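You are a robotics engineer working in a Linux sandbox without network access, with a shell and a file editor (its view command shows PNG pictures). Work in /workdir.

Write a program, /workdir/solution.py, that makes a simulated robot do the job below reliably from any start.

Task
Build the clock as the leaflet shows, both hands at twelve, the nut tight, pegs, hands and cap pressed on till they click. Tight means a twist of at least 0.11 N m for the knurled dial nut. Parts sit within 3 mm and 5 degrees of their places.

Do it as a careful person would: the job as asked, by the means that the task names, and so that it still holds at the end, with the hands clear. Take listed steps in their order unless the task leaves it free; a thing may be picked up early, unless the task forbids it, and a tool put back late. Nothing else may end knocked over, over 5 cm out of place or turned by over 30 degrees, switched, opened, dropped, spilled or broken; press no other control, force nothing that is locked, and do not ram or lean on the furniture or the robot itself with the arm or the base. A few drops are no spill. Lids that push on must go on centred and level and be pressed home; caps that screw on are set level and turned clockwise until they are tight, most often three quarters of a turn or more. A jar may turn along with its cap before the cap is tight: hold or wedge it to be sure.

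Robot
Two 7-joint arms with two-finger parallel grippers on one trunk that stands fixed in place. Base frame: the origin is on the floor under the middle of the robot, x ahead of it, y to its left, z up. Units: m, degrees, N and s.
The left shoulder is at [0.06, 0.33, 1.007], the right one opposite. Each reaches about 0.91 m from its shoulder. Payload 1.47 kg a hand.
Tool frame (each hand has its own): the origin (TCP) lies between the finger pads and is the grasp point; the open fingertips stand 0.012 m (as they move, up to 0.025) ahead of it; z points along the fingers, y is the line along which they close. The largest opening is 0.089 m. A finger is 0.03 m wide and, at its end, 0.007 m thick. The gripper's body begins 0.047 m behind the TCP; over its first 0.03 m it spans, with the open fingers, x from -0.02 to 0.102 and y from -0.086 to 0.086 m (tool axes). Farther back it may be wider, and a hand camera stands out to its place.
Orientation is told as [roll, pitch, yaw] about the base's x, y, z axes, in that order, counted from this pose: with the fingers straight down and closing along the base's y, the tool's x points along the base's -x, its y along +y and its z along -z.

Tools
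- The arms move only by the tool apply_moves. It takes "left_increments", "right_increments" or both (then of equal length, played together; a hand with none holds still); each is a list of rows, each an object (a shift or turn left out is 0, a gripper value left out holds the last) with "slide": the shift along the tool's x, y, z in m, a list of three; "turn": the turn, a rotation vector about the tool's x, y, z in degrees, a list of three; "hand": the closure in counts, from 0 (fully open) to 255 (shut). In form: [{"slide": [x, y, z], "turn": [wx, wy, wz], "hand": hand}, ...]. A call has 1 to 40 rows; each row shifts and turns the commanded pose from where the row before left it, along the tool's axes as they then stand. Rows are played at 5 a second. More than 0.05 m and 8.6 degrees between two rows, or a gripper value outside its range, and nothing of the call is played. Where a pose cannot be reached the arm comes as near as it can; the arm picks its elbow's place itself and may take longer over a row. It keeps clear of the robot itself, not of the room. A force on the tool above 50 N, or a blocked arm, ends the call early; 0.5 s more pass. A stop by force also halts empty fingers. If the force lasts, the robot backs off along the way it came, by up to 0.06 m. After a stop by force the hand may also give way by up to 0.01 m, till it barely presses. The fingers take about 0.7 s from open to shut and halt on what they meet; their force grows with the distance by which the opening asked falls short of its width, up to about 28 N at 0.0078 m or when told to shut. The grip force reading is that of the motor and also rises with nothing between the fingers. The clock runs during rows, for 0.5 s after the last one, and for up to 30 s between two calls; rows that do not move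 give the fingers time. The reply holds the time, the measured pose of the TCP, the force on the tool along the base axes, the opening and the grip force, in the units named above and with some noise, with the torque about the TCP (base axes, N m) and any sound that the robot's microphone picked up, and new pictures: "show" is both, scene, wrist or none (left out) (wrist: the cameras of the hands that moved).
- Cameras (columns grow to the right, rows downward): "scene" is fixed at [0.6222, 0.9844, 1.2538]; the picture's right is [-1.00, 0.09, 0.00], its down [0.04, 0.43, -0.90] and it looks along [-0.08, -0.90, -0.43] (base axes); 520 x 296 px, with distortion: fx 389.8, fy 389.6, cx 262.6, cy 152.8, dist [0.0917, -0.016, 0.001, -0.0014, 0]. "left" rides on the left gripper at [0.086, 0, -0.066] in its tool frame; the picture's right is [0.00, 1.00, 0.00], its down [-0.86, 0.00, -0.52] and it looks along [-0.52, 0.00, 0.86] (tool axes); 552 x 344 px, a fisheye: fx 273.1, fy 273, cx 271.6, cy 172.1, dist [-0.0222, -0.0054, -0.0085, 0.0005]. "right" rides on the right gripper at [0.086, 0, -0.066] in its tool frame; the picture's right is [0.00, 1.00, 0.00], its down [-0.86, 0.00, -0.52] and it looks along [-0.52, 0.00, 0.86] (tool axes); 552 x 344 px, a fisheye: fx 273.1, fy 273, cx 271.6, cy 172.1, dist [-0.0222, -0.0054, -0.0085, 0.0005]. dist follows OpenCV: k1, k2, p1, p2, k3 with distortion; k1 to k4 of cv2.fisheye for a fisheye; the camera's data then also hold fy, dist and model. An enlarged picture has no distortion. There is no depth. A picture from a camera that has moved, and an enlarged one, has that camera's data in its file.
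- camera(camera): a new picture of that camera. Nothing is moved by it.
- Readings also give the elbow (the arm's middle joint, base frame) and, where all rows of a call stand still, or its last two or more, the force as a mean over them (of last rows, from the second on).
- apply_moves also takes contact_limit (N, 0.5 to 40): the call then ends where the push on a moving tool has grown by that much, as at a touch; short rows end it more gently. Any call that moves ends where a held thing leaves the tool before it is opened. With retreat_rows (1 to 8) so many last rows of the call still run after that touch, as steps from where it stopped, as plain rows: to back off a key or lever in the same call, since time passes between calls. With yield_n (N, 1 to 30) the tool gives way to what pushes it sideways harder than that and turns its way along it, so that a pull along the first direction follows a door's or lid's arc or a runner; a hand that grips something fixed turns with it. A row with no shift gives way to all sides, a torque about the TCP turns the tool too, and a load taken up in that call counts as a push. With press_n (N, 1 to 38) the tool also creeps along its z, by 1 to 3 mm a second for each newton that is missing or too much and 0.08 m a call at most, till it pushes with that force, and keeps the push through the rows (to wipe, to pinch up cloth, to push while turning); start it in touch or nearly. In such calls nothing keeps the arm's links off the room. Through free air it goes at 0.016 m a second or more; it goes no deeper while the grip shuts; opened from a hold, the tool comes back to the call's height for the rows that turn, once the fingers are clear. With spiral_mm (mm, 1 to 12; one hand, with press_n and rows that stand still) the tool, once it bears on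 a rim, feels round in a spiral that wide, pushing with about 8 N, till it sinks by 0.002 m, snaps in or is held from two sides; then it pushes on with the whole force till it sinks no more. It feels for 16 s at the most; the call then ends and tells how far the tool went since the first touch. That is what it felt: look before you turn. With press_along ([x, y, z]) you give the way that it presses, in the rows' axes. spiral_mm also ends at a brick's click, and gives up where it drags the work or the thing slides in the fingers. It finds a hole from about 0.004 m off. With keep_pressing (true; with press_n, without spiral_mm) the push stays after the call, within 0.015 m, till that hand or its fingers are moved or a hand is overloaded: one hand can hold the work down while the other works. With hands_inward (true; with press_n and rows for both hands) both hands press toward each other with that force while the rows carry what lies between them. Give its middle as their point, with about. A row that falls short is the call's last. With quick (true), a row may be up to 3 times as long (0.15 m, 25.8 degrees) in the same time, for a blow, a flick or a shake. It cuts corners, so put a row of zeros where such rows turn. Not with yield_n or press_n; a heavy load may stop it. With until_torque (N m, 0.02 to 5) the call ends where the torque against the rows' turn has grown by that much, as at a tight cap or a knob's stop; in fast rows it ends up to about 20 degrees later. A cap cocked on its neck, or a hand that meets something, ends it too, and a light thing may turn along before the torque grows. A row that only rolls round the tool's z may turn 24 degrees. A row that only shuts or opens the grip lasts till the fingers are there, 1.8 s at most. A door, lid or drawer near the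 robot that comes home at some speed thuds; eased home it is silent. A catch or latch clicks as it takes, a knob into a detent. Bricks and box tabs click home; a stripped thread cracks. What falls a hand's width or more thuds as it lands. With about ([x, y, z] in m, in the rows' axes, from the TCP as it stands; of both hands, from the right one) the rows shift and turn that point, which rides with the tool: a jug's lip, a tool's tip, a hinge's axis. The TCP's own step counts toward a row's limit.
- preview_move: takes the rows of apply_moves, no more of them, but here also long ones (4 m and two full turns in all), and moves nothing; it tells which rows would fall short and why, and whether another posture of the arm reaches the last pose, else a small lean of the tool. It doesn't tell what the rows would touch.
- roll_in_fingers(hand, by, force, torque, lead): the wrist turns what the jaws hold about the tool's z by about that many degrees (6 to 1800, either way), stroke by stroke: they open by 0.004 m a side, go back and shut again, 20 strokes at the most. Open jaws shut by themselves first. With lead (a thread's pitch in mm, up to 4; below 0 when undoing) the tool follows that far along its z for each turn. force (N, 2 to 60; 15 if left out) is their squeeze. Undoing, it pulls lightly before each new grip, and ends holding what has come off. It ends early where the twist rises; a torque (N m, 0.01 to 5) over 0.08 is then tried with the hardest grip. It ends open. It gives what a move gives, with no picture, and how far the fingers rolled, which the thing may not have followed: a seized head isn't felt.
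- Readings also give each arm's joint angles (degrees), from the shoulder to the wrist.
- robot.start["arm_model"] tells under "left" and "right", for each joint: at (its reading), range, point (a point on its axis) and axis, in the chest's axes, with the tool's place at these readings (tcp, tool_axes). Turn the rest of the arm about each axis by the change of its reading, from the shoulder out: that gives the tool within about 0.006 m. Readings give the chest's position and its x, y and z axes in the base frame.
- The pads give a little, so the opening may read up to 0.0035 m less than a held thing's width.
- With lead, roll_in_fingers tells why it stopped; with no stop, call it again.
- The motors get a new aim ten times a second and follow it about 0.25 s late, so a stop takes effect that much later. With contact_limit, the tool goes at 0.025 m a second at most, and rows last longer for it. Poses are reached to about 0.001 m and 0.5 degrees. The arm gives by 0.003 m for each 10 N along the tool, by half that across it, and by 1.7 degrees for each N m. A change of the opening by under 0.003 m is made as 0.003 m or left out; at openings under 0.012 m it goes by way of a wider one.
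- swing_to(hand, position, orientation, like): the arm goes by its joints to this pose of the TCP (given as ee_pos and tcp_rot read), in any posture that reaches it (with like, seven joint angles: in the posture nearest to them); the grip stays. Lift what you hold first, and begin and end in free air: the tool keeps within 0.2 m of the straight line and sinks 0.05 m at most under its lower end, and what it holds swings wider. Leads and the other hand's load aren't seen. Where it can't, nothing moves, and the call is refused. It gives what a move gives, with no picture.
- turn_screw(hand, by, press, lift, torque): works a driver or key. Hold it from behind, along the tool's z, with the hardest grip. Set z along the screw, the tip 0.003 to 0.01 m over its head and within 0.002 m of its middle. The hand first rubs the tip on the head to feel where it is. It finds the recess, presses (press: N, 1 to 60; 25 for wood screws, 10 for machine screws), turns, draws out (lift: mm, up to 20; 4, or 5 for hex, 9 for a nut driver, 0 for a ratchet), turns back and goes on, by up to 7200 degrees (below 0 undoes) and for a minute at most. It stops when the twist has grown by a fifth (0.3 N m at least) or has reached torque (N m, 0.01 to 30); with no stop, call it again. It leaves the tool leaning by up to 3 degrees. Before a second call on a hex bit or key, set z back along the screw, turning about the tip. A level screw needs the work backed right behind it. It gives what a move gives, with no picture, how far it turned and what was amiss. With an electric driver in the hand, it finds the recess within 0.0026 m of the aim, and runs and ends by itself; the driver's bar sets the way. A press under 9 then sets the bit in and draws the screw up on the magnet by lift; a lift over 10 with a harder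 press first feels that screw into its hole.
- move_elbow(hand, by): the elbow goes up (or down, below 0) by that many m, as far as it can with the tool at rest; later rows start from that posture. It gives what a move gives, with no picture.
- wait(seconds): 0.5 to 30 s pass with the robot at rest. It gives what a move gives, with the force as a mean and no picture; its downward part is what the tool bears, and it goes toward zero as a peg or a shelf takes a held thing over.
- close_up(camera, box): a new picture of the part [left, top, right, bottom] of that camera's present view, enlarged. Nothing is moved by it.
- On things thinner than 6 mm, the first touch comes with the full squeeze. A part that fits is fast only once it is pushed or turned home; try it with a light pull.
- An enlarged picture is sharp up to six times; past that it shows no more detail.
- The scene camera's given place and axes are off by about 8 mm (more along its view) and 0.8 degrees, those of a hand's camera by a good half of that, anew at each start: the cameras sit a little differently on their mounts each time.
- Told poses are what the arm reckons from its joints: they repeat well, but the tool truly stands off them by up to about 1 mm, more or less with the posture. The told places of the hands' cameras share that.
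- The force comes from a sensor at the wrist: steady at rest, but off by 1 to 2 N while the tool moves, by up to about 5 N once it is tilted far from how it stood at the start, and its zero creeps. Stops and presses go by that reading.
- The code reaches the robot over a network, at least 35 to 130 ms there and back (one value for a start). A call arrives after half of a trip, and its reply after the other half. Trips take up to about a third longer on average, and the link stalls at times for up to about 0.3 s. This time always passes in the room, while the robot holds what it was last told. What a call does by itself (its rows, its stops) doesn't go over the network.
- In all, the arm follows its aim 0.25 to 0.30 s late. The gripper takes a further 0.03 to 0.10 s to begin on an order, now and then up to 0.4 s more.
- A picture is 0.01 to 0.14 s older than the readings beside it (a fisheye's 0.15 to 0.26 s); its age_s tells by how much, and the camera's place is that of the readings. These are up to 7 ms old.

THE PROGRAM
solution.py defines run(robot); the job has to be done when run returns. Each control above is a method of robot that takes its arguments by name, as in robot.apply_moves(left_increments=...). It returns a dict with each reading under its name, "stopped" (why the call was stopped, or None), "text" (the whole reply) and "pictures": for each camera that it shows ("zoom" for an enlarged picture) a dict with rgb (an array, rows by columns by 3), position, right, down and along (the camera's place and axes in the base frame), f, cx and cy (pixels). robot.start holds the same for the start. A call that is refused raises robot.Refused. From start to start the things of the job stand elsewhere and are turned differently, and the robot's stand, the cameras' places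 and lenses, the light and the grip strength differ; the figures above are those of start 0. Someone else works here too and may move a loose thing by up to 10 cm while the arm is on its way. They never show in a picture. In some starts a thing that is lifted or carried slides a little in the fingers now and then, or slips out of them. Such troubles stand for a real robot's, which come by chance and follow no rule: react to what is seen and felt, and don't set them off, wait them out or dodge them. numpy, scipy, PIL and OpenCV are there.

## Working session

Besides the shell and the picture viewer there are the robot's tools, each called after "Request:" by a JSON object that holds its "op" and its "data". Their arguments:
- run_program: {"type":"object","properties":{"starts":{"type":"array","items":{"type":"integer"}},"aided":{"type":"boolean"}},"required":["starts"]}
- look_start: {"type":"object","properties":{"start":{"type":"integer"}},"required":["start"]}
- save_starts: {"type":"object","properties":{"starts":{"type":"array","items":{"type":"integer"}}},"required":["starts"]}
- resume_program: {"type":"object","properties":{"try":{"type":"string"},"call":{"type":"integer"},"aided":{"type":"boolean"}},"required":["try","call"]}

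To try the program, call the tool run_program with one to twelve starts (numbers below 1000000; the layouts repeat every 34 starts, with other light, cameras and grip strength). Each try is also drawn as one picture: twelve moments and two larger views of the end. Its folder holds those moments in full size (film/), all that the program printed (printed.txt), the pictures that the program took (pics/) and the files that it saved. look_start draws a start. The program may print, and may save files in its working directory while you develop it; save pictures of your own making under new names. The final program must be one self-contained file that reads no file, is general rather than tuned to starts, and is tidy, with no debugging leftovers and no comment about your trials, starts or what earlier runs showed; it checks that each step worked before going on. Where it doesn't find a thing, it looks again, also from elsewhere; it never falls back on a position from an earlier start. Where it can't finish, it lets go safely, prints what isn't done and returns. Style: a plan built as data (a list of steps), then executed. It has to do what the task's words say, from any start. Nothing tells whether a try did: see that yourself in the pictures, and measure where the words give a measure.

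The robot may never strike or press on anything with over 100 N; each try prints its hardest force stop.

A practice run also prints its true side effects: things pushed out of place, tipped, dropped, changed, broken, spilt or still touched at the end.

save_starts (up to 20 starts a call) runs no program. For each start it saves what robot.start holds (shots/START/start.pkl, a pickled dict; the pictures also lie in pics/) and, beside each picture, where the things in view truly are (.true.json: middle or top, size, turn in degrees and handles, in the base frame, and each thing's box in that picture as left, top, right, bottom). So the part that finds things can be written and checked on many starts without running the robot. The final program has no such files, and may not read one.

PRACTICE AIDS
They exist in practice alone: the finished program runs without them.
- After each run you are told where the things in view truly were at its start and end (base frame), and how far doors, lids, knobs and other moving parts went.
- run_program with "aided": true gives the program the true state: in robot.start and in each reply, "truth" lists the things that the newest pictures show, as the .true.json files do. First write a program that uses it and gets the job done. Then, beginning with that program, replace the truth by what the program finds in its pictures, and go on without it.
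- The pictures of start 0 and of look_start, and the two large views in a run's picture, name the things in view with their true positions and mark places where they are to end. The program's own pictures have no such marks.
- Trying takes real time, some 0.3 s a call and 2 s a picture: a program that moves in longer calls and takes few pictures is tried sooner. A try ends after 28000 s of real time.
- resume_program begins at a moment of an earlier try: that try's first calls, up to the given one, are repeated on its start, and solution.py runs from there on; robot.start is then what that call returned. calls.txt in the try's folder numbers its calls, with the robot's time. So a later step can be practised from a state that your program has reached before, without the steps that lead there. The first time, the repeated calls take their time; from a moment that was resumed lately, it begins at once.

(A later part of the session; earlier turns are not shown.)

View /workdir/v/m1.png

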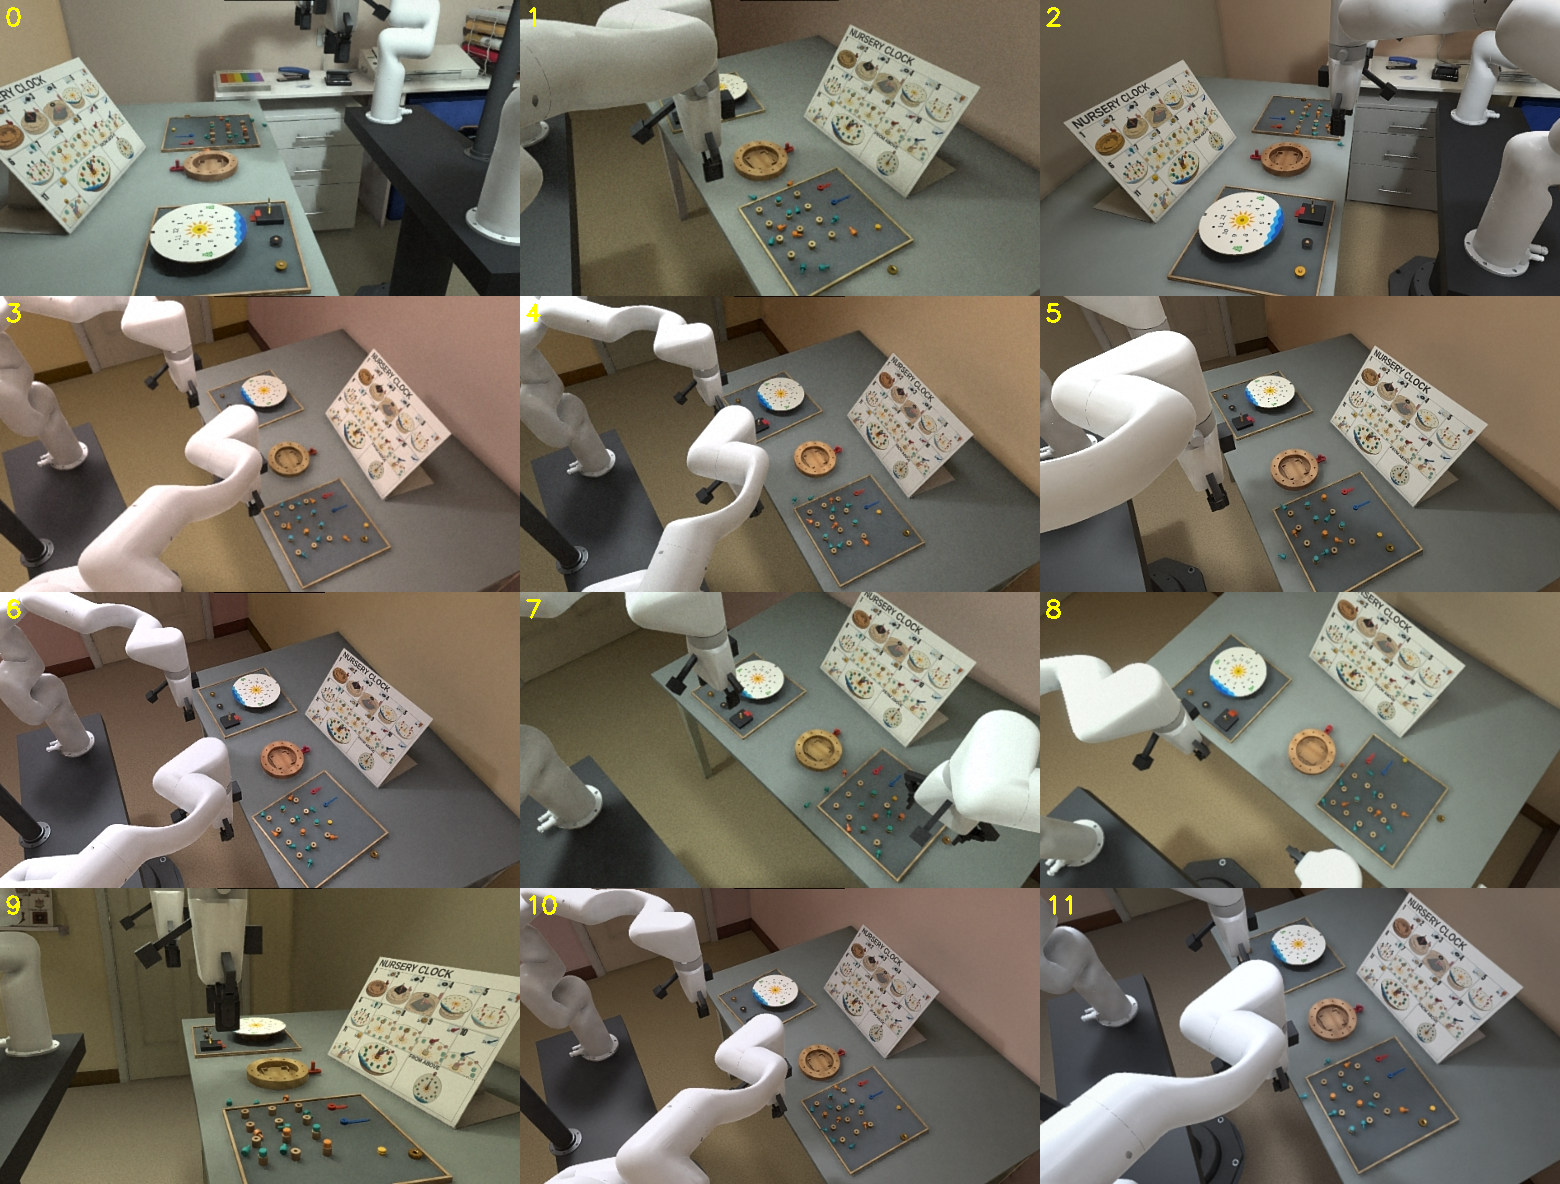

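View /workdir/v/m2.png

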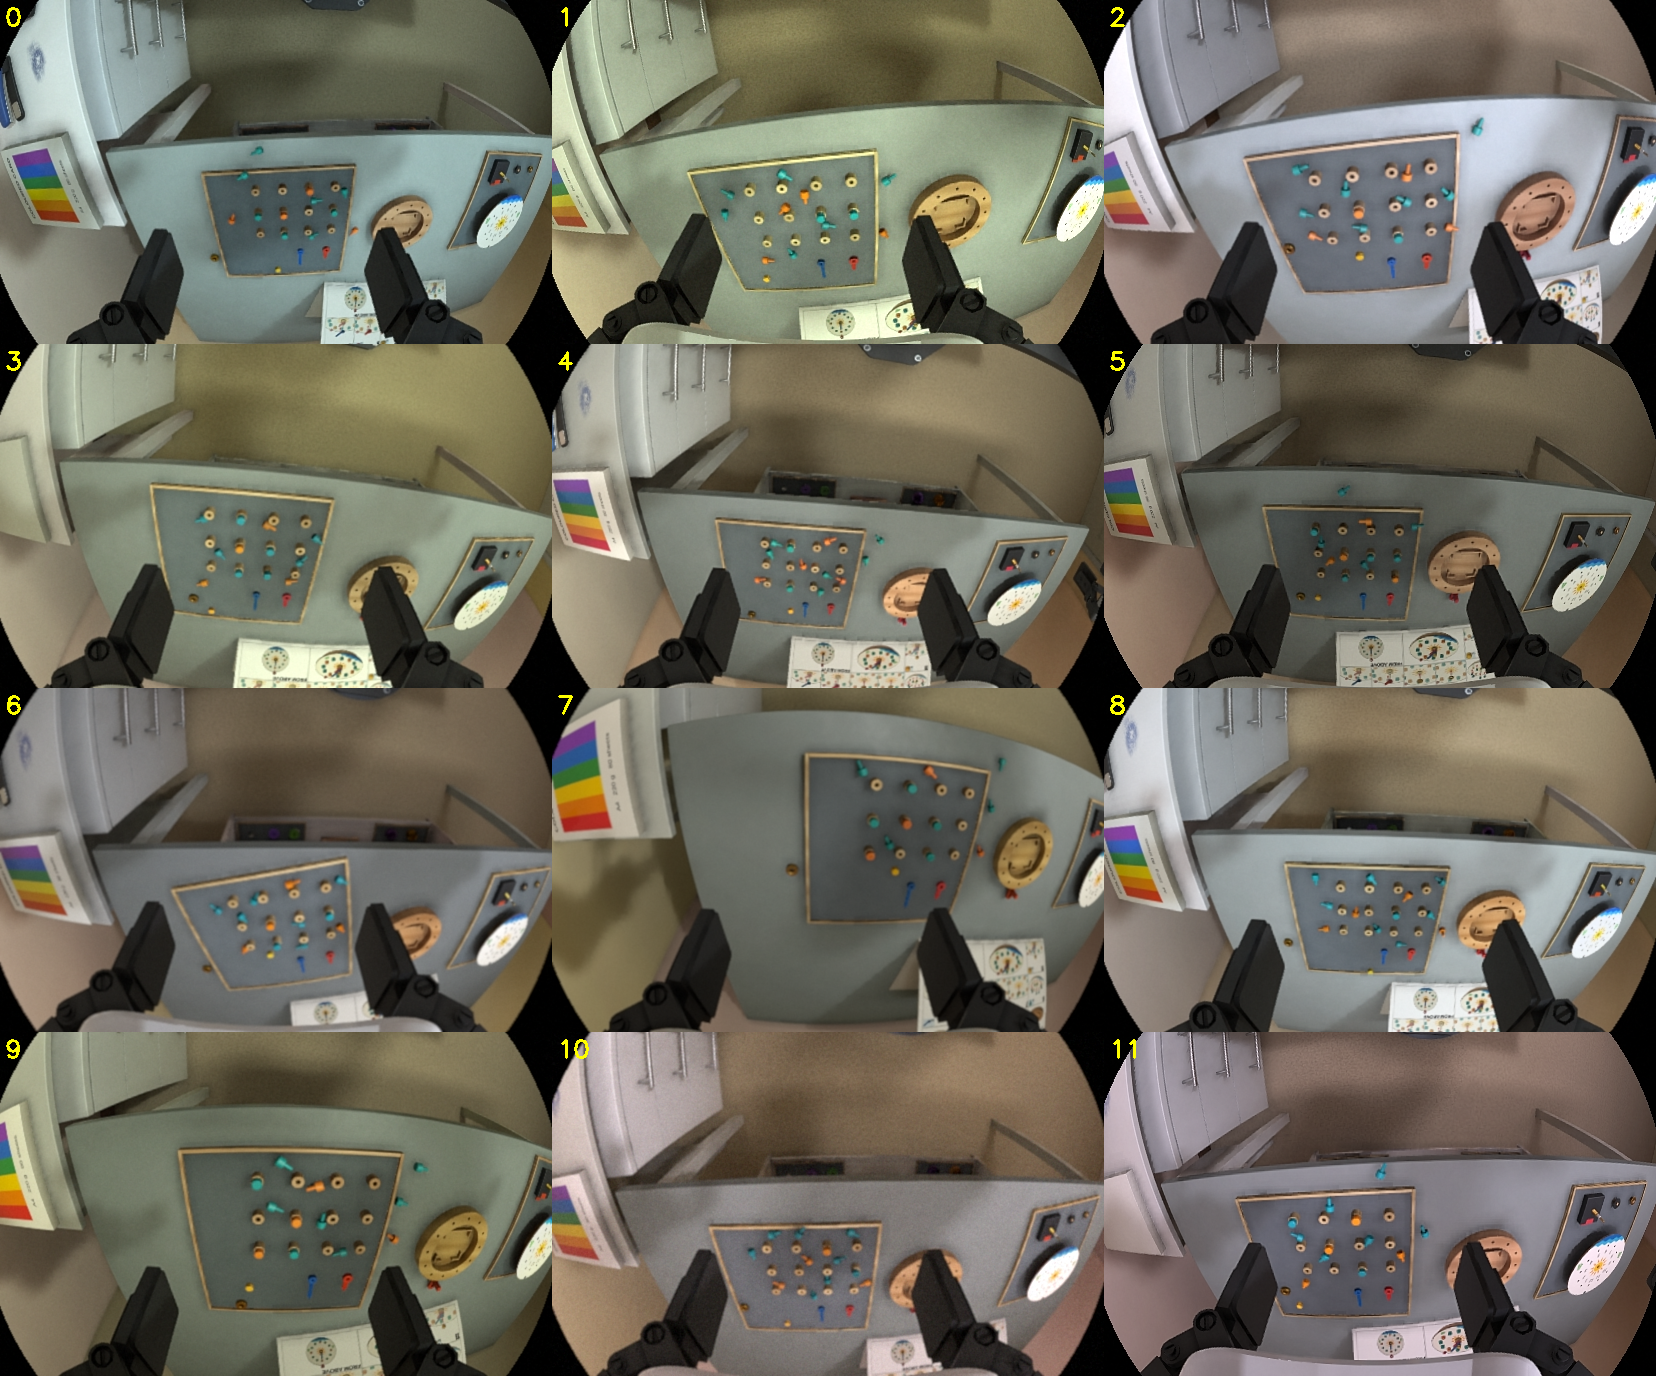

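```bash
cd /workdir; cat > dev/base.py <<'EOF'
import numpy as np, cv2, pickle
from scipy.spatial.transform import Rotation as Rot
DOWN=np.diag([-1.,1.,-1.])
def rot_of(rpy): return Rot.from_euler('xyz',rpy,degrees=True).as_matrix()@DOWN
def rpy_of(R): return Rot.from_matrix(R@DOWN).as_euler('xyz',degrees=True)
class Arm:
    def __init__(s,robot,side):
        s.r=robot; s.side=side; s.upd(robot.start); s.cp=s.p.copy(); s.cR=s.R.copy()
    def upd(s,o):
        s.o=o; s.p=np.array(o[s.side+'_ee_pos']); s.R=rot_of(o[s.side+'_tcp_rot'])
    def rows(s,p,R,step=0.045,ang=8,hand=None,p0=None,R0=None):
        p0=s.p if p0 is None else p0; R0=s.R if R0 is None else R0
        p=np.array(p,float); rv=Rot.from_matrix(R0.T@R).as_rotvec()
        n=max(1,int(np.ceil(np.linalg.norm(p-p0)/step)),int(np.ceil(np.degrees(np.linalg.norm(rv))/ang)))
        out=[]; Rk=R0
        for k in range(n):
            row={'slide':(Rk.T@(p-p0)/n).tolist(),'turn':np.degrees(rv/n).tolist()}
            if hand is not None: row['hand']=hand
            out.append(row); Rk=Rk@Rot.from_rotvec(rv/n).as_matrix()
        return out
    def go(s,p,R=None,step=0.045,ang=8,hand=None,**kw):
        R=s.R if R is None else R
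        rows=s.rows(p,R,step,ang,hand)
        for i in range(0,len(rows),40):
            o=s.r.apply_moves(**{s.side+'_increments':rows[i:i+40]},**kw); s.upd(o)
        print(s.side,'go',np.round(p,4),np.round(rpy_of(R),1),'->',s.p,o[s.side+'_tcp_rot'],o['stopped'],'t',o['time'],'j',o[s.side+'_joint angles'])
        return o
def save(name,pic):
    cv2.imwrite(name+'.png',pic['rgb'][:,:,::-1])
    pickle.dump(pic,open(name+'.pkl','wb'))
EOF
cat > dev/e1.py <<'EOF'
def run(robot):
    L=Arm(robot,'left'); R=Arm(robot,'right')
    print(robot.start.keys())
    o=robot.close_up(camera='scene',box=[820/3,0,470,220]); print(o['text']); print({k:(v if k!='rgb' else v.shape) for k,v in o['pictures']['zoom'].items()})
    o=L.go([0.66,0.05,1.0],rot_of([0,-30,0]),show='wrist'); print(o['text'])
    for box in ([140,60,410,300],[170,90,280,180],[270,90,380,180],[170,170,280,260],[270,170,380,260]):
        o=robot.close_up(camera='left',box=box); print(o['text']); print({k:(v if k!='rgb' else v.shape) for k,v in o['pictures']['zoom'].items()})
    L.go([0.5,0.25,1.0],rot_of([0,0,0]))
    for t in robot.start['truth']: print(t)
EOF
cat dev/base.py dev/e1.py > solution.py
```

```text
(no output)
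```

Request:
{"op": "run_program", "data": {"starts": [1], "aided": true}}

```text
start 1: the program ran to its end; ended at 4 s after 8 calls; force stops 0; side effects: none; picture: runs/003_start1/film.png
truly, at the start (base frame, m): clock case middle [0.644, -0.043, 0.757], turned -79.0 degrees; clock movement middle [0.49, 0.237, 0.773], turned -89.0 degrees; printed clock dial middle [0.625, 0.315, 0.782], turned -89.0 degrees; rubber washer middle [0.478, 0.322, 0.757], turned -89.0 degrees; brass washer middle [0.476, 0.393, 0.756], turned -89.0 degrees; teal hour peg middle [0.552, -0.304, 0.753], turned -37.0 degrees; teal hour peg middle [0.582, -0.394, 0.753], turned 147.0 degrees; orange hour peg middle [0.61, -0.311, 0.753], turned 50.0 degrees; teal hour peg middle [0.609, -0.209, 0.76], turned -83.0 degrees; teal hour peg middle [0.56, -0.16, 0.748], turned 130.0 degrees; orange hour peg middle [0.667, -0.152, 0.748], turned 39.0 degrees; teal hour peg middle [0.615, -0.256, 0.76], turned -83.0 degrees; teal hour peg middle [0.626, -0.406, 0.753], turned -97.0 degrees; orange hour peg middle [0.728, -0.349, 0.753], turned 3.0 degrees; teal hour peg middle [0.641, -0.244, 0.753], turned -12.0 degrees; teal hour peg middle [0.705, -0.307, 0.753], turned 117.0 degrees
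truly, at the end (base frame, m): clock case middle [0.644, -0.043, 0.757], turned -79.0 degrees; clock movement middle [0.49, 0.237, 0.773], turned -89.0 degrees; printed clock dial middle [0.625, 0.315, 0.782], turned -89.0 degrees; rubber washer middle [0.478, 0.322, 0.757], turned -89.0 degrees; brass washer middle [0.476, 0.393, 0.756], turned -89.0 degrees; teal hour peg middle [0.552, -0.304, 0.753], turned -37.0 degrees; teal hour peg middle [0.582, -0.394, 0.753], turned 147.0 degrees; orange hour peg middle [0.61, -0.311, 0.753], turned 50.0 degrees; teal hour peg middle [0.609, -0.209, 0.76], turned -83.0 degrees; teal hour peg middle [0.56, -0.16, 0.748], turned 130.0 degrees; orange hour peg middle [0.667, -0.152, 0.748], turned 39.0 degrees; teal hour peg middle [0.615, -0.256, 0.76], turned -83.0 degrees; teal hour peg middle [0.626, -0.406, 0.753], turned -97.0 degrees; orange hour peg middle [0.728, -0.349, 0.753], turned 3.0 degrees; teal hour peg middle [0.641, -0.244, 0.753], turned -12.0 degrees; teal hour peg middle [0.705, -0.307, 0.753], turned 117.0 degrees
'age_s': 0.224, 'rgb': (552, 552, 3)}
left go [0.5  0.25 1.  ] [0. 0. 0.] -> [0.5001 0.2504 0.9987] [0.0, -0.6, -0.3] None t 4.0 j [9.4, -5.8, 0.8, 118.3, 0.0, 67.0, -170.0]
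{'name': 'clock case', 'centre': [0.644, -0.043, 0.757], 'size': [0.144, 0.18, 0.032], 'yaw': -79.0, 'tilt': 0, 'foot_top_z': [0.741, 0.774]}
{'name': 'clock movement', 'centre': [0.49, 0.237, 0.773], 'size': [0.053, 0.07, 0.053], 'yaw': -89.0, 'tilt': 0, 'foot_top_z': [0.747, 0.8]}
{'name': 'printed clock dial', 'centre': [0.625, 0.315, 0.782], 'size': [0.179, 0.179, 0.004], 'yaw': -89.0, 'tilt': 0, 'foot_top_z': [0.78, 0.784]}
{'name': 'rubber washer', 'centre': [0.478, 0.322, 0.757], 'size': [0.025, 0.023, 0.002], 'yaw': -89.0, 'tilt': 0, 'foot_top_z': [0.756, 0.757]}
{'name': 'brass washer', 'centre': [0.476, 0.393, 0.756], 'size': [0.021, 0.02, 0.002], 'yaw': -89.0, 'tilt': 0, 'foot_top_z': [0.756, 0.757]}
{'name': 'teal hour peg', 'centre': [0.552, -0.304, 0.753], 'size': [0.012, 0.012, 0.022], 'yaw': -37.0, 'tilt': 90, 'foot_top_z': [0.746, 0.76]}
{'name': 'teal hour peg', 'centre': [0.582, -0.394, 0.753], 'size': [0.012, 0.012, 0.022], 'yaw': 147.0, 'tilt': 90, 'foot_top_z': [0.746, 0.76]}
{'name': 'orange hour peg', 'centre': [0.61, -0.311, 0.753], 'size': [0.012, 0.012, 0.022], 'yaw': 50.0, 'tilt': 90, 'foot_top_z': [0.746, 0.76]}
{'name': 'teal hour peg', 'centre': [0.609, -0.209, 0.76], 'size': [0.012, 0.012, 0.022], 'yaw': -83.0, 'tilt': 0, 'foot_top_z': [0.749, 0.771]}
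{'name': 'teal hour peg', 'centre': [0.56, -0.16, 0.748], 'size': [0.012, 0.012, 0.022], 'yaw': 130.0, 'tilt': 90, 'foot_top_z': [0.741, 0.754]}
{'name': 'orange hour peg', 'centre': [0.667, -0.152, 0.748], 'size': [0.012, 0.012, 0.022], 'yaw': 39.0, 'tilt': 90, 'foot_top_z': [0.741, 0.754]}
{'name': 'teal hour peg', 'centre': [0.615, -0.256, 0.76], 'size': [0.012, 0.012, 0.022], 'yaw': -83.0, 'tilt': 0, 'foot_top_z': [0.749, 0.771]}
{'name': 'teal hour peg', 'centre': [0.626, -0.406, 0.753], 'size': [0.012, 0.012, 0.022], 'yaw': -97.0, 'tilt': 90, 'foot_top_z': [0.746, 0.76]}
{'name': 'orange hour peg', 'centre': [0.728, -0.349, 0.753], 'size': [0.012, 0.012, 0.022], 'yaw': 3.0, 'tilt': 90, 'foot_top_z': [0.746, 0.76]}
{'name': 'teal hour peg', 'centre': [0.641, -0.244, 0.753], 'size': [0.012, 0.012, 0.022], 'yaw': -12.0, 'tilt': 90, 'foot_top_z': [0.746, 0.76]}
{'name': 'teal hour peg', 'centre': [0.705, -0.307, 0.753], 'size': [0.012, 0.012, 0.022], 'yaw': 117.0, 'tilt': 90, 'foot_top_z': [0.746, 0.76]}
```

```bash
cd /workdir; ls runs/003_start1 runs/003_start1/*; cat runs/003_start1/calls.txt; head -90 runs/003_start1/printed.txt | cut -c1-600
```

```text
runs/003_start1/calls.txt
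runs/003_start1/film.png
runs/003_start1/printed.txt
runs/003_start1/solution.py

runs/003_start1:
calls.txt
film
film.png
pics
printed.txt
solution.py

runs/003_start1/film:
00_0s.png
01_0s.png
02_0s.png
03_0s.png
04_0s.png
05_0s.png
06_4s.png
07_4s.png
08_4s.png
09_4s.png
10_4s.png
11_4s.png

runs/003_start1/pics:
000_left.json
000_left.png
000_right.json
000_right.png
000_scene.json
000_scene.png
001_zoom.json
001_zoom.png
002_left.json
002_left.png
003_zoom.json
003_zoom.png
004_zoom.json
004_zoom.png
005_zoom.json
005_zoom.png
006_zoom.json
006_zoom.png
007_zoom.json
007_zoom.png
1 0.1 s close_up
2 1.8 s apply_moves
3 1.8 s close_up
4 1.9 s close_up
5 2.0 s close_up
6 2.1 s close_up
7 2.2 s close_up
8 4.0 s apply_moves
dict_keys(['stopped', 'text', 'time', 'left_ee_pos', 'left_tcp_rot', 'left_force', 'left_moment', 'left_opening', 'left_grasp_force', 'left_joint angles', 'left_elbow', 'right_ee_pos', 'right_tcp_rot', 'right_force', 'right_moment', 'right_opening', 'right_grasp_force', 'right_joint angles', 'right_elbow', 'chest position', 'chest axes', 'truth', 'pictures', 'arm_model'])
1.36 times; it has an f, cx and cy of its own
{'position': array([ 0.3432, -0.8114,  1.4513]), 'right': array([ 0.9169, -0.3992,  0.    ]), 'down': array([-0.2553, -0.5864, -0.7687]), 'along': array([ 0.3069,  0.7048, -0.6396]), 'f': 531.3, 'cx': 159.8, 'cy': 204.4, 'age_s': 0.075, 'rgb': (295, 520, 3)}
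left go [0.66 0.05 1.  ] [  0. -30.   0.] -> [0.6601 0.0493 1.0003] [0.1, -29.7, 0.1] None t 1.8 j [24.5, 19.0, 4.4, 96.9, -23.9, 40.0, -136.5]
time: 1.8
left_ee_pos: [0.6601, 0.0493, 1.0003]
left_tcp_rot: [0.1, -29.7, 0.1]
left_force: [0.3, 0.1, -0.4]
left_moment: [-0.02, 0.02, -0.02]
left_opening: 0.0888
left_grasp_force: 0.1
left_joint angles: [24.5, 19.0, 4.4, 96.9, -23.9, 40.0, -136.5]
left_elbow: [0.19, 0.266, 1.2669]
right_ee_pos: [0.4458, -0.2572, 0.9891]
right_tcp_rot: [0.0, 0.0, 0.0]
right_force: [0.3, 0.2, 0.0]
right_moment: [-0.03, 0.04, 0.0]
right_opening: 0.0888
right_grasp_force: 0.0
right_joint angles: [88.6, -42.2, -61.9, 126.8, -37.2, 79.0, -137.3]
right_elbow: [0.102, -0.5101, 1.241]
left joints allow a turn about the tool's z of: [40.0, -360.0]
chest position: [0.0001, 0.0, 1.0069]
chest axes: [[1.0, 0.0, 0.0], [0.0, 1.0, 0.0], [0.0, 0.0, 1.0]]
1.69 times; it has an f, cx and cy of its own
{'position': array([0.5538, 0.0508, 1.0149]), 'right': array([-0.0035,  1.    ,  0.0013]), 'down': array([4.882e-01, 5.000e-04, 8.727e-01]), 'along': array([ 0.8727,  0.0036, -0.4882]), 'f': 460.8, 'cx': 267.3, 'cy': 256.8, 'age_s': 0.24, 'rgb': (552, 552, 3)}
4.62 times; it has an f, cx and cy of its own
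{'position': array([0.5538, 0.0509, 1.015 ]), 'right': array([-0.0034,  1.    ,  0.001 ]), 'down': array([4.873e-01, 8.000e-04, 8.732e-01]), 'along': array([ 0.8732,  0.0034, -0.4873]), 'f': 1262.2, 'cx': 511.7, 'cy': 463.8, 'age_s': 0.22, 'rgb': (552, 552, 3)}
4.57 times; it has an f, cx and cy of its own
{'position': array([0.5537, 0.051 , 1.0153]), 'right': array([-3.4e-03,  1.0e+00,  7.0e-04]), 'down': array([0.4867, 0.001 , 0.8736]), 'along': array([ 0.8735,  0.0032, -0.4867]), 'f': 1248.0, 'cx': 7.2, 'cy': 462.9, 'age_s': 0.243, 'rgb': (552, 552, 3)}
4.60 times; it has an f, cx and cy of its own
{'position': array([0.5537, 0.0511, 1.0152]), 'right': array([-3.3e-03,  1.0e+00,  9.0e-04]), 'down': array([4.867e-01, 8.000e-04, 8.736e-01]), 'along': array([ 0.8735,  0.0033, -0.4867]), 'f': 1255.0, 'cx': 512.0, 'cy': 59.3, 'age_s': 0.234, 'rgb': (552, 552, 3)}
4.54 times; it has an f, cx and cy of its own
{'position': array([0.5536, 0.0511, 1.0152]), 'right': array([-3.2e-03,  1.0e+00,  9.0e-04]), 'down': array([4.866e-01, 8.000e-04, 8.737e-01]), 'along': array([ 0.8736,  0.0032, -0.4866]), 'f': 1241.0, 'cx': 7.2, 'cy': 59.9, 'age_s': 0.224, 'rgb': (552, 552, 3)}
left go [0.5  0.25 1.  ] [0. 0. 0.] -> [0.5001 0.2504 0.9987] [0.0, -0.6, -0.3] None t 4.0 j [9.4, -5.8, 0.8, 118.3, 0.0, 67.0, -170.0]
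{'name': 'clock case', 'centre': [0.644, -0.043, 0.757], 'size': [0.144, 0.18, 0.032], 'yaw': -79.0, 'tilt': 0, 'foot_top_z': [0.741, 0.774]}
{'name': 'clock movement', 'centre': [0.49, 0.237, 0.773], 'size': [0.053, 0.07, 0.053], 'yaw': -89.0, 'tilt': 0, 'foot_top_z': [0.747, 0.8]}
{'name': 'printed clock dial', 'centre': [0.625, 0.315, 0.782], 'size': [0.179, 0.179, 0.004], 'yaw': -89.0, 'tilt': 0, 'foot_top_z': [0.78, 0.784]}
{'name': 'rubber washer', 'centre': [0.478, 0.322, 0.757], 'size': [0.025, 0.023, 0.002], 'yaw': -89.0, 'tilt': 0, 'foot_top_z': [0.756, 0.757]}
{'name': 'brass washer', 'centre': [0.476, 0.393, 0.756], 'size': [0.021, 0.02, 0.002], 'yaw': -89.0, 'tilt': 0, 'foot_top_z': [0.756, 0.757]}
{'name': 'teal hour peg', 'centre': [0.552, -0.304, 0.753], 'size': [0.012, 0.012, 0.022], 'yaw': -37.0, 'tilt': 90, 'foot_top_z': [0.746, 0.76]}
{'name': 'teal hour peg', 'centre': [0.582, -0.394, 0.753], 'size': [0.012, 0.012, 0.022], 'yaw': 147.0, 'tilt': 90, 'foot_top_z': [0.746, 0.76]}
{'name': 'orange hour peg', 'centre': [0.61, -0.311, 0.753], 'size': [0.012, 0.012, 0.022], 'yaw': 50.0, 'tilt': 90, 'foot_top_z': [0.746, 0.76]}
{'name': 'teal hour peg', 'centre': [0.609, -0.209, 0.76], 'size': [0.012, 0.012, 0.022], 'yaw': -83.0, 'tilt': 0, 'foot_top_z': [0.749, 0.771]}
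{'name': 'teal hour peg', 'centre': [0.56, -0.16, 0.748], 'size': [0.012, 0.012, 0.022], 'yaw': 130.0, 'tilt': 90, 'foot_top_z': [0.741, 0.754]}
{'name': 'orange hour peg', 'centre': [0.667, -0.152, 0.748], 'size': [0.012, 0.012, 0.022], 'yaw': 39.0, 'tilt': 90, 'foot_top_z': [0.741, 0.754]}
{'name': 'teal hour peg', 'centre': [0.615, -0.256, 0.76], 'size': [0.012, 0.012, 0.022], 'yaw': -83.0, 'tilt': 0, 'foot_top_z': [0.749, 0.771]}
{'name': 'teal hour peg', 'centre': [0.626, -0.406, 0.753], 'size': [0.012, 0.012, 0.022], 'yaw': -97.0, 'tilt': 90, 'foot_top_z': [0.746, 0.76]}
{'name': 'orange hour peg', 'centre': [0.728, -0.349, 0.753], 'size': [0.012, 0.012, 0.022], 'yaw': 3.0, 'tilt': 90, 'foot_top_z': [0.746, 0.76]}
{'name': 'teal hour peg', 'centre': [0.641, -0.244, 0.753], 'size': [0.012, 0.012, 0.022], 'yaw': -12.0, 'tilt': 90, 'foot_top_z': [0.746, 0.76]}
{'name': 'teal hour peg', 'centre': [0.705, -0.307, 0.753], 'size': [0.012, 0.012, 0.022], 'yaw': 117.0, 'tilt': 90, 'foot_top_z': [0.746, 0.76]}
```

View /workdir/runs/003_start1/film.png

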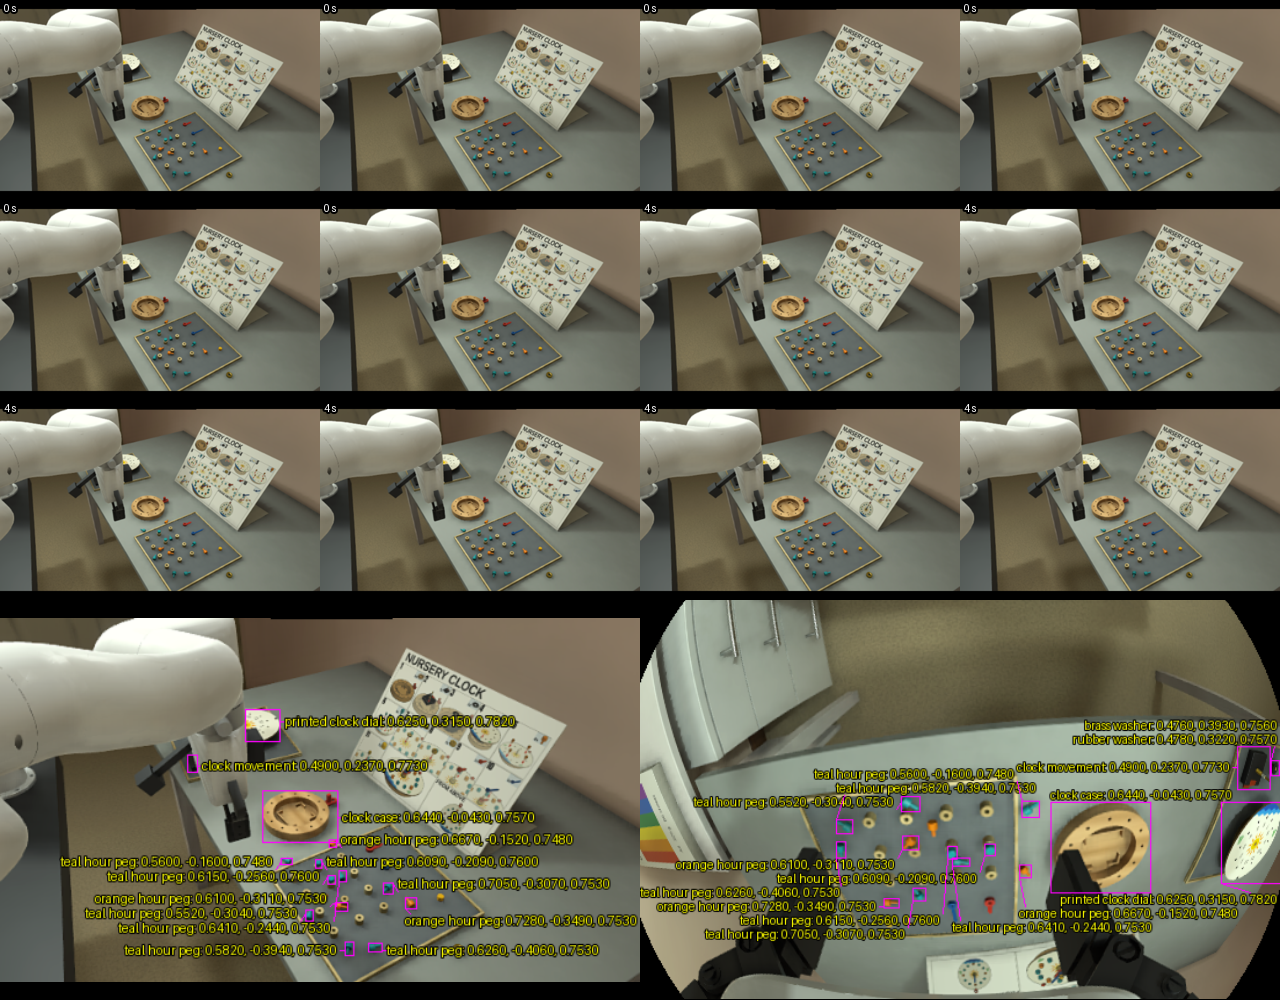

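```bash
cd /workdir; cat > dev/grid.py <<'EOF'
import sys, cv2, numpy as np
# grid.py out ncol rot180(0/1) files...
out=sys.argv[1]; n=int(sys.argv[2]); rot=int(sys.argv[3]); ims=[]
for f in sys.argv[4:]:
    im=cv2.imread(f)
    if rot: im=im[::-1,::-1].copy()
    cv2.putText(im,f.split('/')[-1][:-4],(4,16),0,0.55,(0,255,255),1)
    ims.append(im)
h=max(i.shape[0] for i in ims); w=max(i.shape[1] for i in ims)
ims=[cv2.copyMakeBorder(i,0,h-i.shape[0],0,w-i.shape[1],0) for i in ims]
while len(ims)%n: ims.append(ims[0]*0)
cv2.imwrite(out,np.vstack([np.hstack(ims[i:i+n]) for i in range(0,len(ims),n)]))
EOF
p=runs/003_start1/pics; python3 dev/grid.py v/a.png 3 1 $p/007_zoom.png $p/006_zoom.png $p/003_zoom.png $p/005_zoom.png $p/004_zoom.png $p/002_left.png
```

```text
(no output)
```

View /workdir/v/a.png

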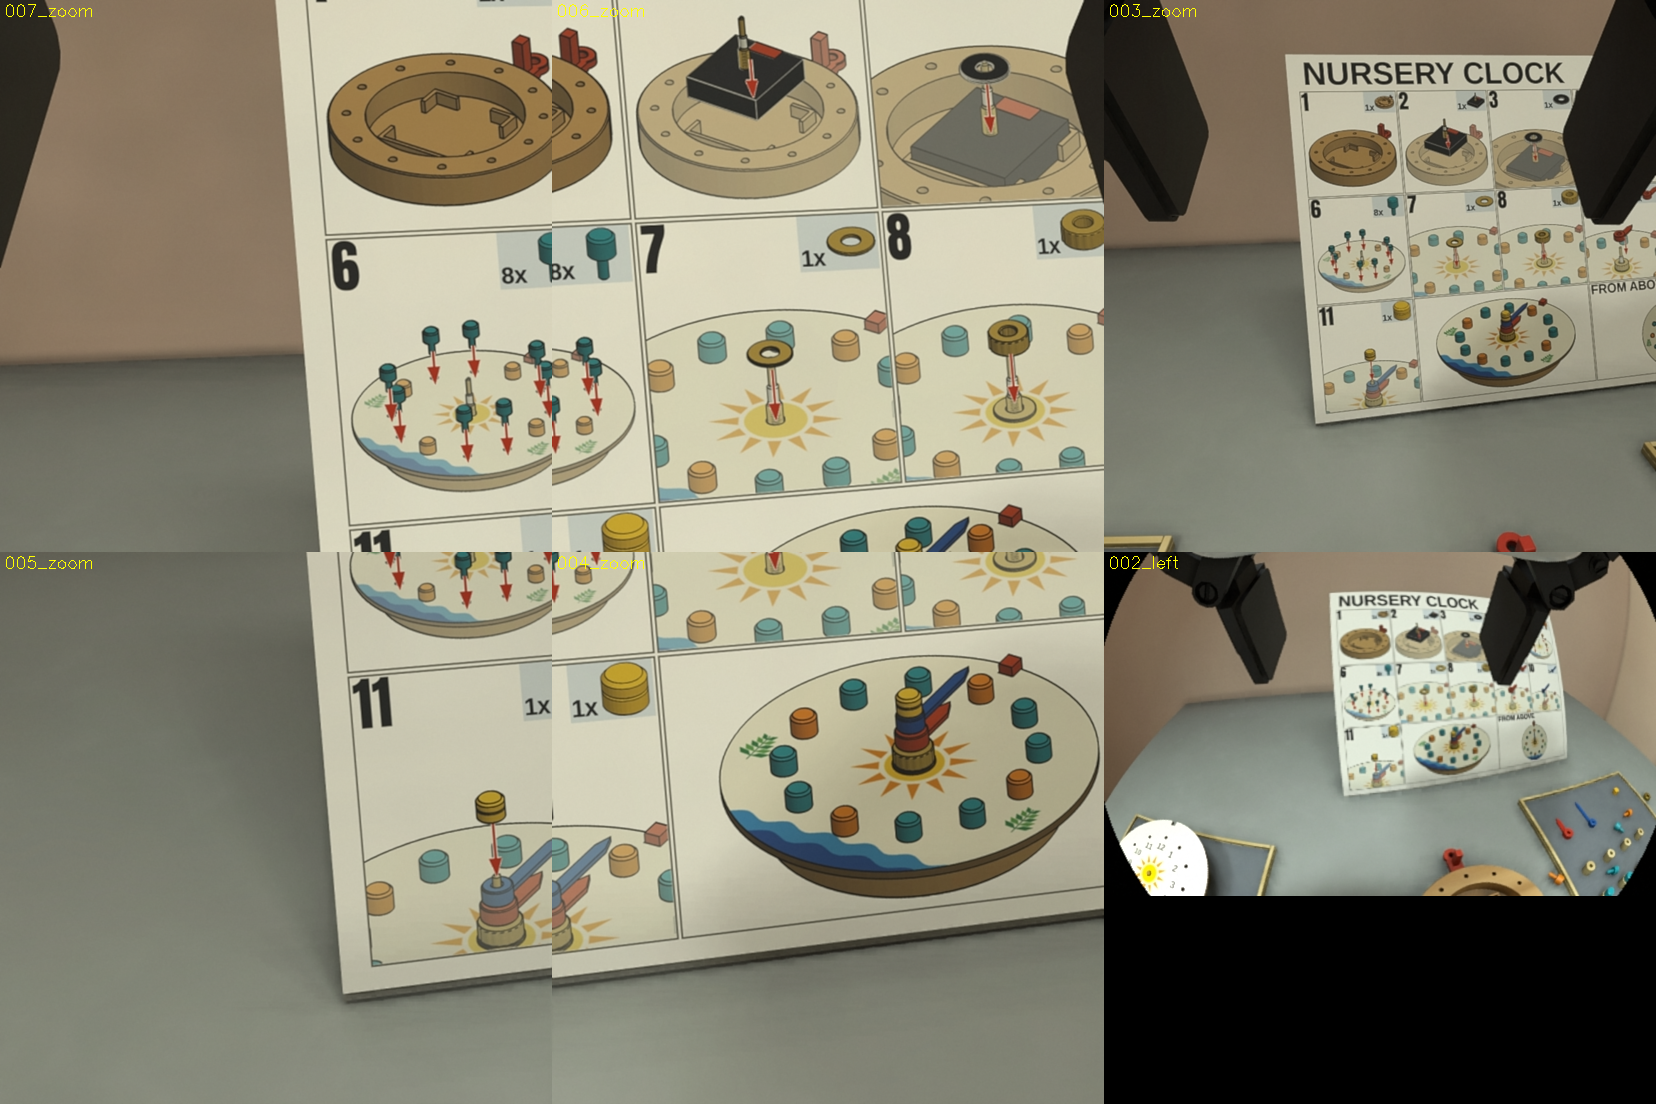

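```bash
cd /workdir; cat >> dev/base.py <<'EOF'
def fish_px(pic,P):
    d=np.array(P)-pic['position']; x,y,z=d@pic['right'],d@pic['down'],d@pic['along']
    r=np.hypot(x,y); th=np.arctan2(r,z); k=pic['dist']
    td=th*(1+k[0]*th**2+k[1]*th**4+k[2]*th**6+k[3]*th**8)
    return np.array([pic['cx']+pic['f']*td*x/r,pic['cy']+pic['fy']*td*y/r])
def zoom(robot,side,pic,P,rad):
    u=fish_px(pic,P); h=rad/np.linalg.norm(np.array(P)-pic['position'])*pic['f']
    box=[max(0,u[0]-h),max(0,u[1]-h),min(552,u[0]+h),min(344,u[1]+h)]
    o=robot.close_up(camera=side,box=[float(b) for b in box]); print(box,o['text'])
    return o['pictures']['zoom']
def look(arm,P,dist,yaw=0,pitch=0):
    R=Rot.from_euler('z',yaw,degrees=True).as_matrix()@rot_of([0,pitch,0])
    cam=np.array(P)-dist*(R@np.array([-0.517,0,0.856]))
    o=arm.go(cam-R@np.array([0.086,0,-0.066]),R)
    arm.r.wait(seconds=0.5)
    return arm.r.camera(camera=arm.side)['pictures'][arm.side]
EOF
cat > dev/e2.py <<'EOF'
def run(robot):
    L=Arm(robot,'left'); R=Arm(robot,'right')
    T=robot.start['truth']
    g=lambda n:[np.array(t['centre']) for t in T if t['name']==n]
    L.go([0.5,0.3,1.05])
    o=R.go([0.66,-0.12,1.0],rot_of([0,-30,0]),show='wrist')
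    for box in ([190,200,290,300],[190,130,290,230],[260,200,360,300],[260,130,360,230]):
        o=robot.close_up(camera='right',box=box)
    R.go([0.6,-0.12,1.0],rot_of([0,0,0]))
    c=g('clock case')[0]
    p=look(R,c,0.25,0,30); zoom(robot,'right',p,c,0.1); zoom(robot,'right',p,c,0.05)
    p=look(R,c,0.2,0,0); zoom(robot,'right',p,c,0.1); zoom(robot,'right',p,c+[0.09,0.02,0],0.03)
    for P in ([0.61,-0.24,0.755],[0.72,-0.24,0.75],[0.75,-0.38,0.75],[0.55,-0.25,0.75]):
        p=look(R,P,0.18,0,0); zoom(robot,'right',p,P,0.06)
    R.go([0.5,-0.3,1.0],rot_of([0,0,0]))
    for n,r in (('clock movement',0.05),('rubber washer',0.025),('brass washer',0.025),('printed clock dial',0.11)):
        c=g(n)[0]
        p=look(L,c,0.2,0,0); zoom(robot,'left',p,c,r)
        p=look(L,c,0.22,0,30); zoom(robot,'left',p,c,r)
    L.go([0.5,0.25,1.0],rot_of([0,0,0]))
EOF
cat dev/base.py dev/e2.py > solution.py
```

```text
(no output)
```

Request:
{"op": "run_program", "data": {"starts": [1], "aided": true}}

```text
start 1: the program ran to its end; ended at 48 s after 67 calls; force stops 0; side effects: none; picture: runs/004_start1/film.png
truly, at the start (base frame, m): clock case middle [0.644, -0.043, 0.757], turned -79.0 degrees; clock movement middle [0.49, 0.237, 0.773], turned -89.0 degrees; printed clock dial middle [0.625, 0.315, 0.782], turned -89.0 degrees; rubber washer middle [0.478, 0.322, 0.757], turned -89.0 degrees; brass washer middle [0.476, 0.393, 0.756], turned -89.0 degrees; teal hour peg middle [0.552, -0.304, 0.753], turned -37.0 degrees; teal hour peg middle [0.582, -0.394, 0.753], turned 147.0 degrees; orange hour peg middle [0.61, -0.311, 0.753], turned 50.0 degrees; teal hour peg middle [0.609, -0.209, 0.76], turned -83.0 degrees; teal hour peg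 middle [0.56, -0.16, 0.748], turned 130.0 degrees; orange hour peg middle [0.667, -0.152, 0.748], turned 39.0 degrees; teal hour peg middle [0.615, -0.256, 0.76], turned -83.0 degrees; teal hour peg middle [0.626, -0.406, 0.753], turned -97.0 degrees; orange hour peg middle [0.728, -0.349, 0.753], turned 3.0 degrees; teal hour peg middle [0.641, -0.244, 0.753], turned -12.0 degrees; teal hour peg middle [0.705, -0.307, 0.753], turned 117.0 degrees
truly, at the end (base frame, m): clock case middle [0.644, -0.043, 0.757], turned -79.0 degrees; clock movement middle [0.49, 0.237, 0.773], turned -89.0 degrees; printed clock dial middle [0.625, 0.315, 0.782], turned -89.0 degrees; rubber washer middle [0.478, 0.322, 0.757], turned -89.0 degrees; brass washer middle [0.476, 0.393, 0.756], turned -89.0 degrees; teal hour peg middle [0.552, -0.304, 0.753], turned -37.0 degrees; teal hour peg middle [0.582, -0.394, 0.753], turned 147.0 degrees; orange hour peg middle [0.61, -0.311, 0.753], turned 50.0 degrees; teal hour peg middle [0.609, -0.209, 0.76], turned -83.0 degrees; teal hour peg middle [0.56, -0.16, 0.748], turned 130.0 degrees; orange hour peg middle [0.667, -0.152, 0.748], turned 39.0 degrees; teal hour peg middle [0.615, -0.256, 0.76], turned -83.0 degrees; teal hour peg middle [0.626, -0.406, 0.753], turned -97.0 degrees; orange hour peg middle [0.728, -0.349, 0.753], turned 3.0 degrees; teal hour peg middle [0.641, -0.244, 0.753], turned -12.0 degrees; teal hour peg middle [0.705, -0.307, 0.753], turned 117.0 degrees
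.float64(337.75795702671314), np.float64(238.37411157051844)] 3.84 times; it has an f, cx and cy of its own
left go [0.5271 0.237  0.8928] [ 0. 30.  0.] -> [0.5276 0.2365 0.8936] [0.0, 29.7, -0.1] None t 27.3 j [11.3, 30.0, -3.0, 87.6, 5.6, 92.0, -173.0]
[np.float64(207.7279272065055), np.float64(108.27118900630958), np.float64(332.4150970527642), np.float64(232.9583588525683)] 4.25 times; it has an f, cx and cy of its own
left go [0.4606 0.322  0.8622] [0. 0. 0.] -> [0.4596 0.322  0.8619] [0.1, 0.0, -0.1] None t 31.2 j [-91.6, 40.4, 97.5, 137.0, -48.0, 60.1, -143.0]
[np.float64(234.37723246363763), np.float64(138.9142899022269), np.float64(302.8068699881382), np.float64(207.3439274267275)] 7.54 times; it has an f, cx and cy of its own
left go [0.5151 0.322  0.8768] [ 0. 30.  0.] -> [0.5152 0.3224 0.8765] [-0.2, 30.2, 0.5] None t 33.9 j [-48.1, 49.7, 67.8, 92.2, -33.4, 98.4, -152.0]
[np.float64(238.3587265220722), np.float64(140.74750520212285), np.float64(300.5847305485015), np.float64(202.97350922855213)] 7.54 times; it has an f, cx and cy of its own
left go [0.4586 0.393  0.8612] [0. 0. 0.] -> [0.4584 0.3924 0.861 ] [0.0, 0.0, -0.3] None t 36.5 j [-100.9, 39.0, 96.5, 136.4, -46.8, 59.1, -154.3]
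[np.float64(233.7873770321511), np.float64(136.54280999539134), np.float64(302.38810339624996), np.float64(205.1435363594902)] 7.54 times; it has an f, cx and cy of its own
left go [0.5131 0.393  0.8758] [ 0. 30.  0.] -> [0.5141 0.3941 0.8765] [0.1, 29.9, -0.2] None t 39.2 j [-53.5, 47.8, 65.4, 91.7, -35.4, 99.0, -160.4]
[np.float64(236.97799007899812), np.float64(138.55347836029915), np.float64(299.23413088546477), np.float64(200.8096191667658)] 7.54 times; it has an f, cx and cy of its own
left go [0.6076 0.315  0.8872] [0. 0. 0.] -> [0.6074 0.3163 0.8863] [-0.3, 0.4, 0.2] None t 41.8 j [-55.2, 43.1, 71.3, 102.5, -43.7, 68.3, -150.2]
[np.float64(118.79373547796916), np.float64(22.19319377140974), np.float64(420.2144737043041), np.float64(323.61393199774466)] 1.40 times; it has an f, cx and cy of its own
left go [0.6621 0.315  0.9018] [ 0. 30.  0.] -> [0.6531 0.3129 0.8996] [0.1, 24.7, -0.1] None t 44.6 j [-12.9, 66.7, 52.5, 33.3, -41.0, 115.4, -165.9]
[np.float64(129.37147070327654), np.float64(29.89204392719583), np.float64(410.2901609436205), np.float64(310.81073416753975)] 1.56 times; it has an f, cx and cy of its own
left go [0.5  0.25 1.  ] [0. 0. 0.] -> [0.5002 0.2504 1.    ] [0.3, -0.2, 0.0] None t 48.3 j [-82.9, 29.7, 106.4, 116.0, -29.8, 75.2, -145.9]
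```

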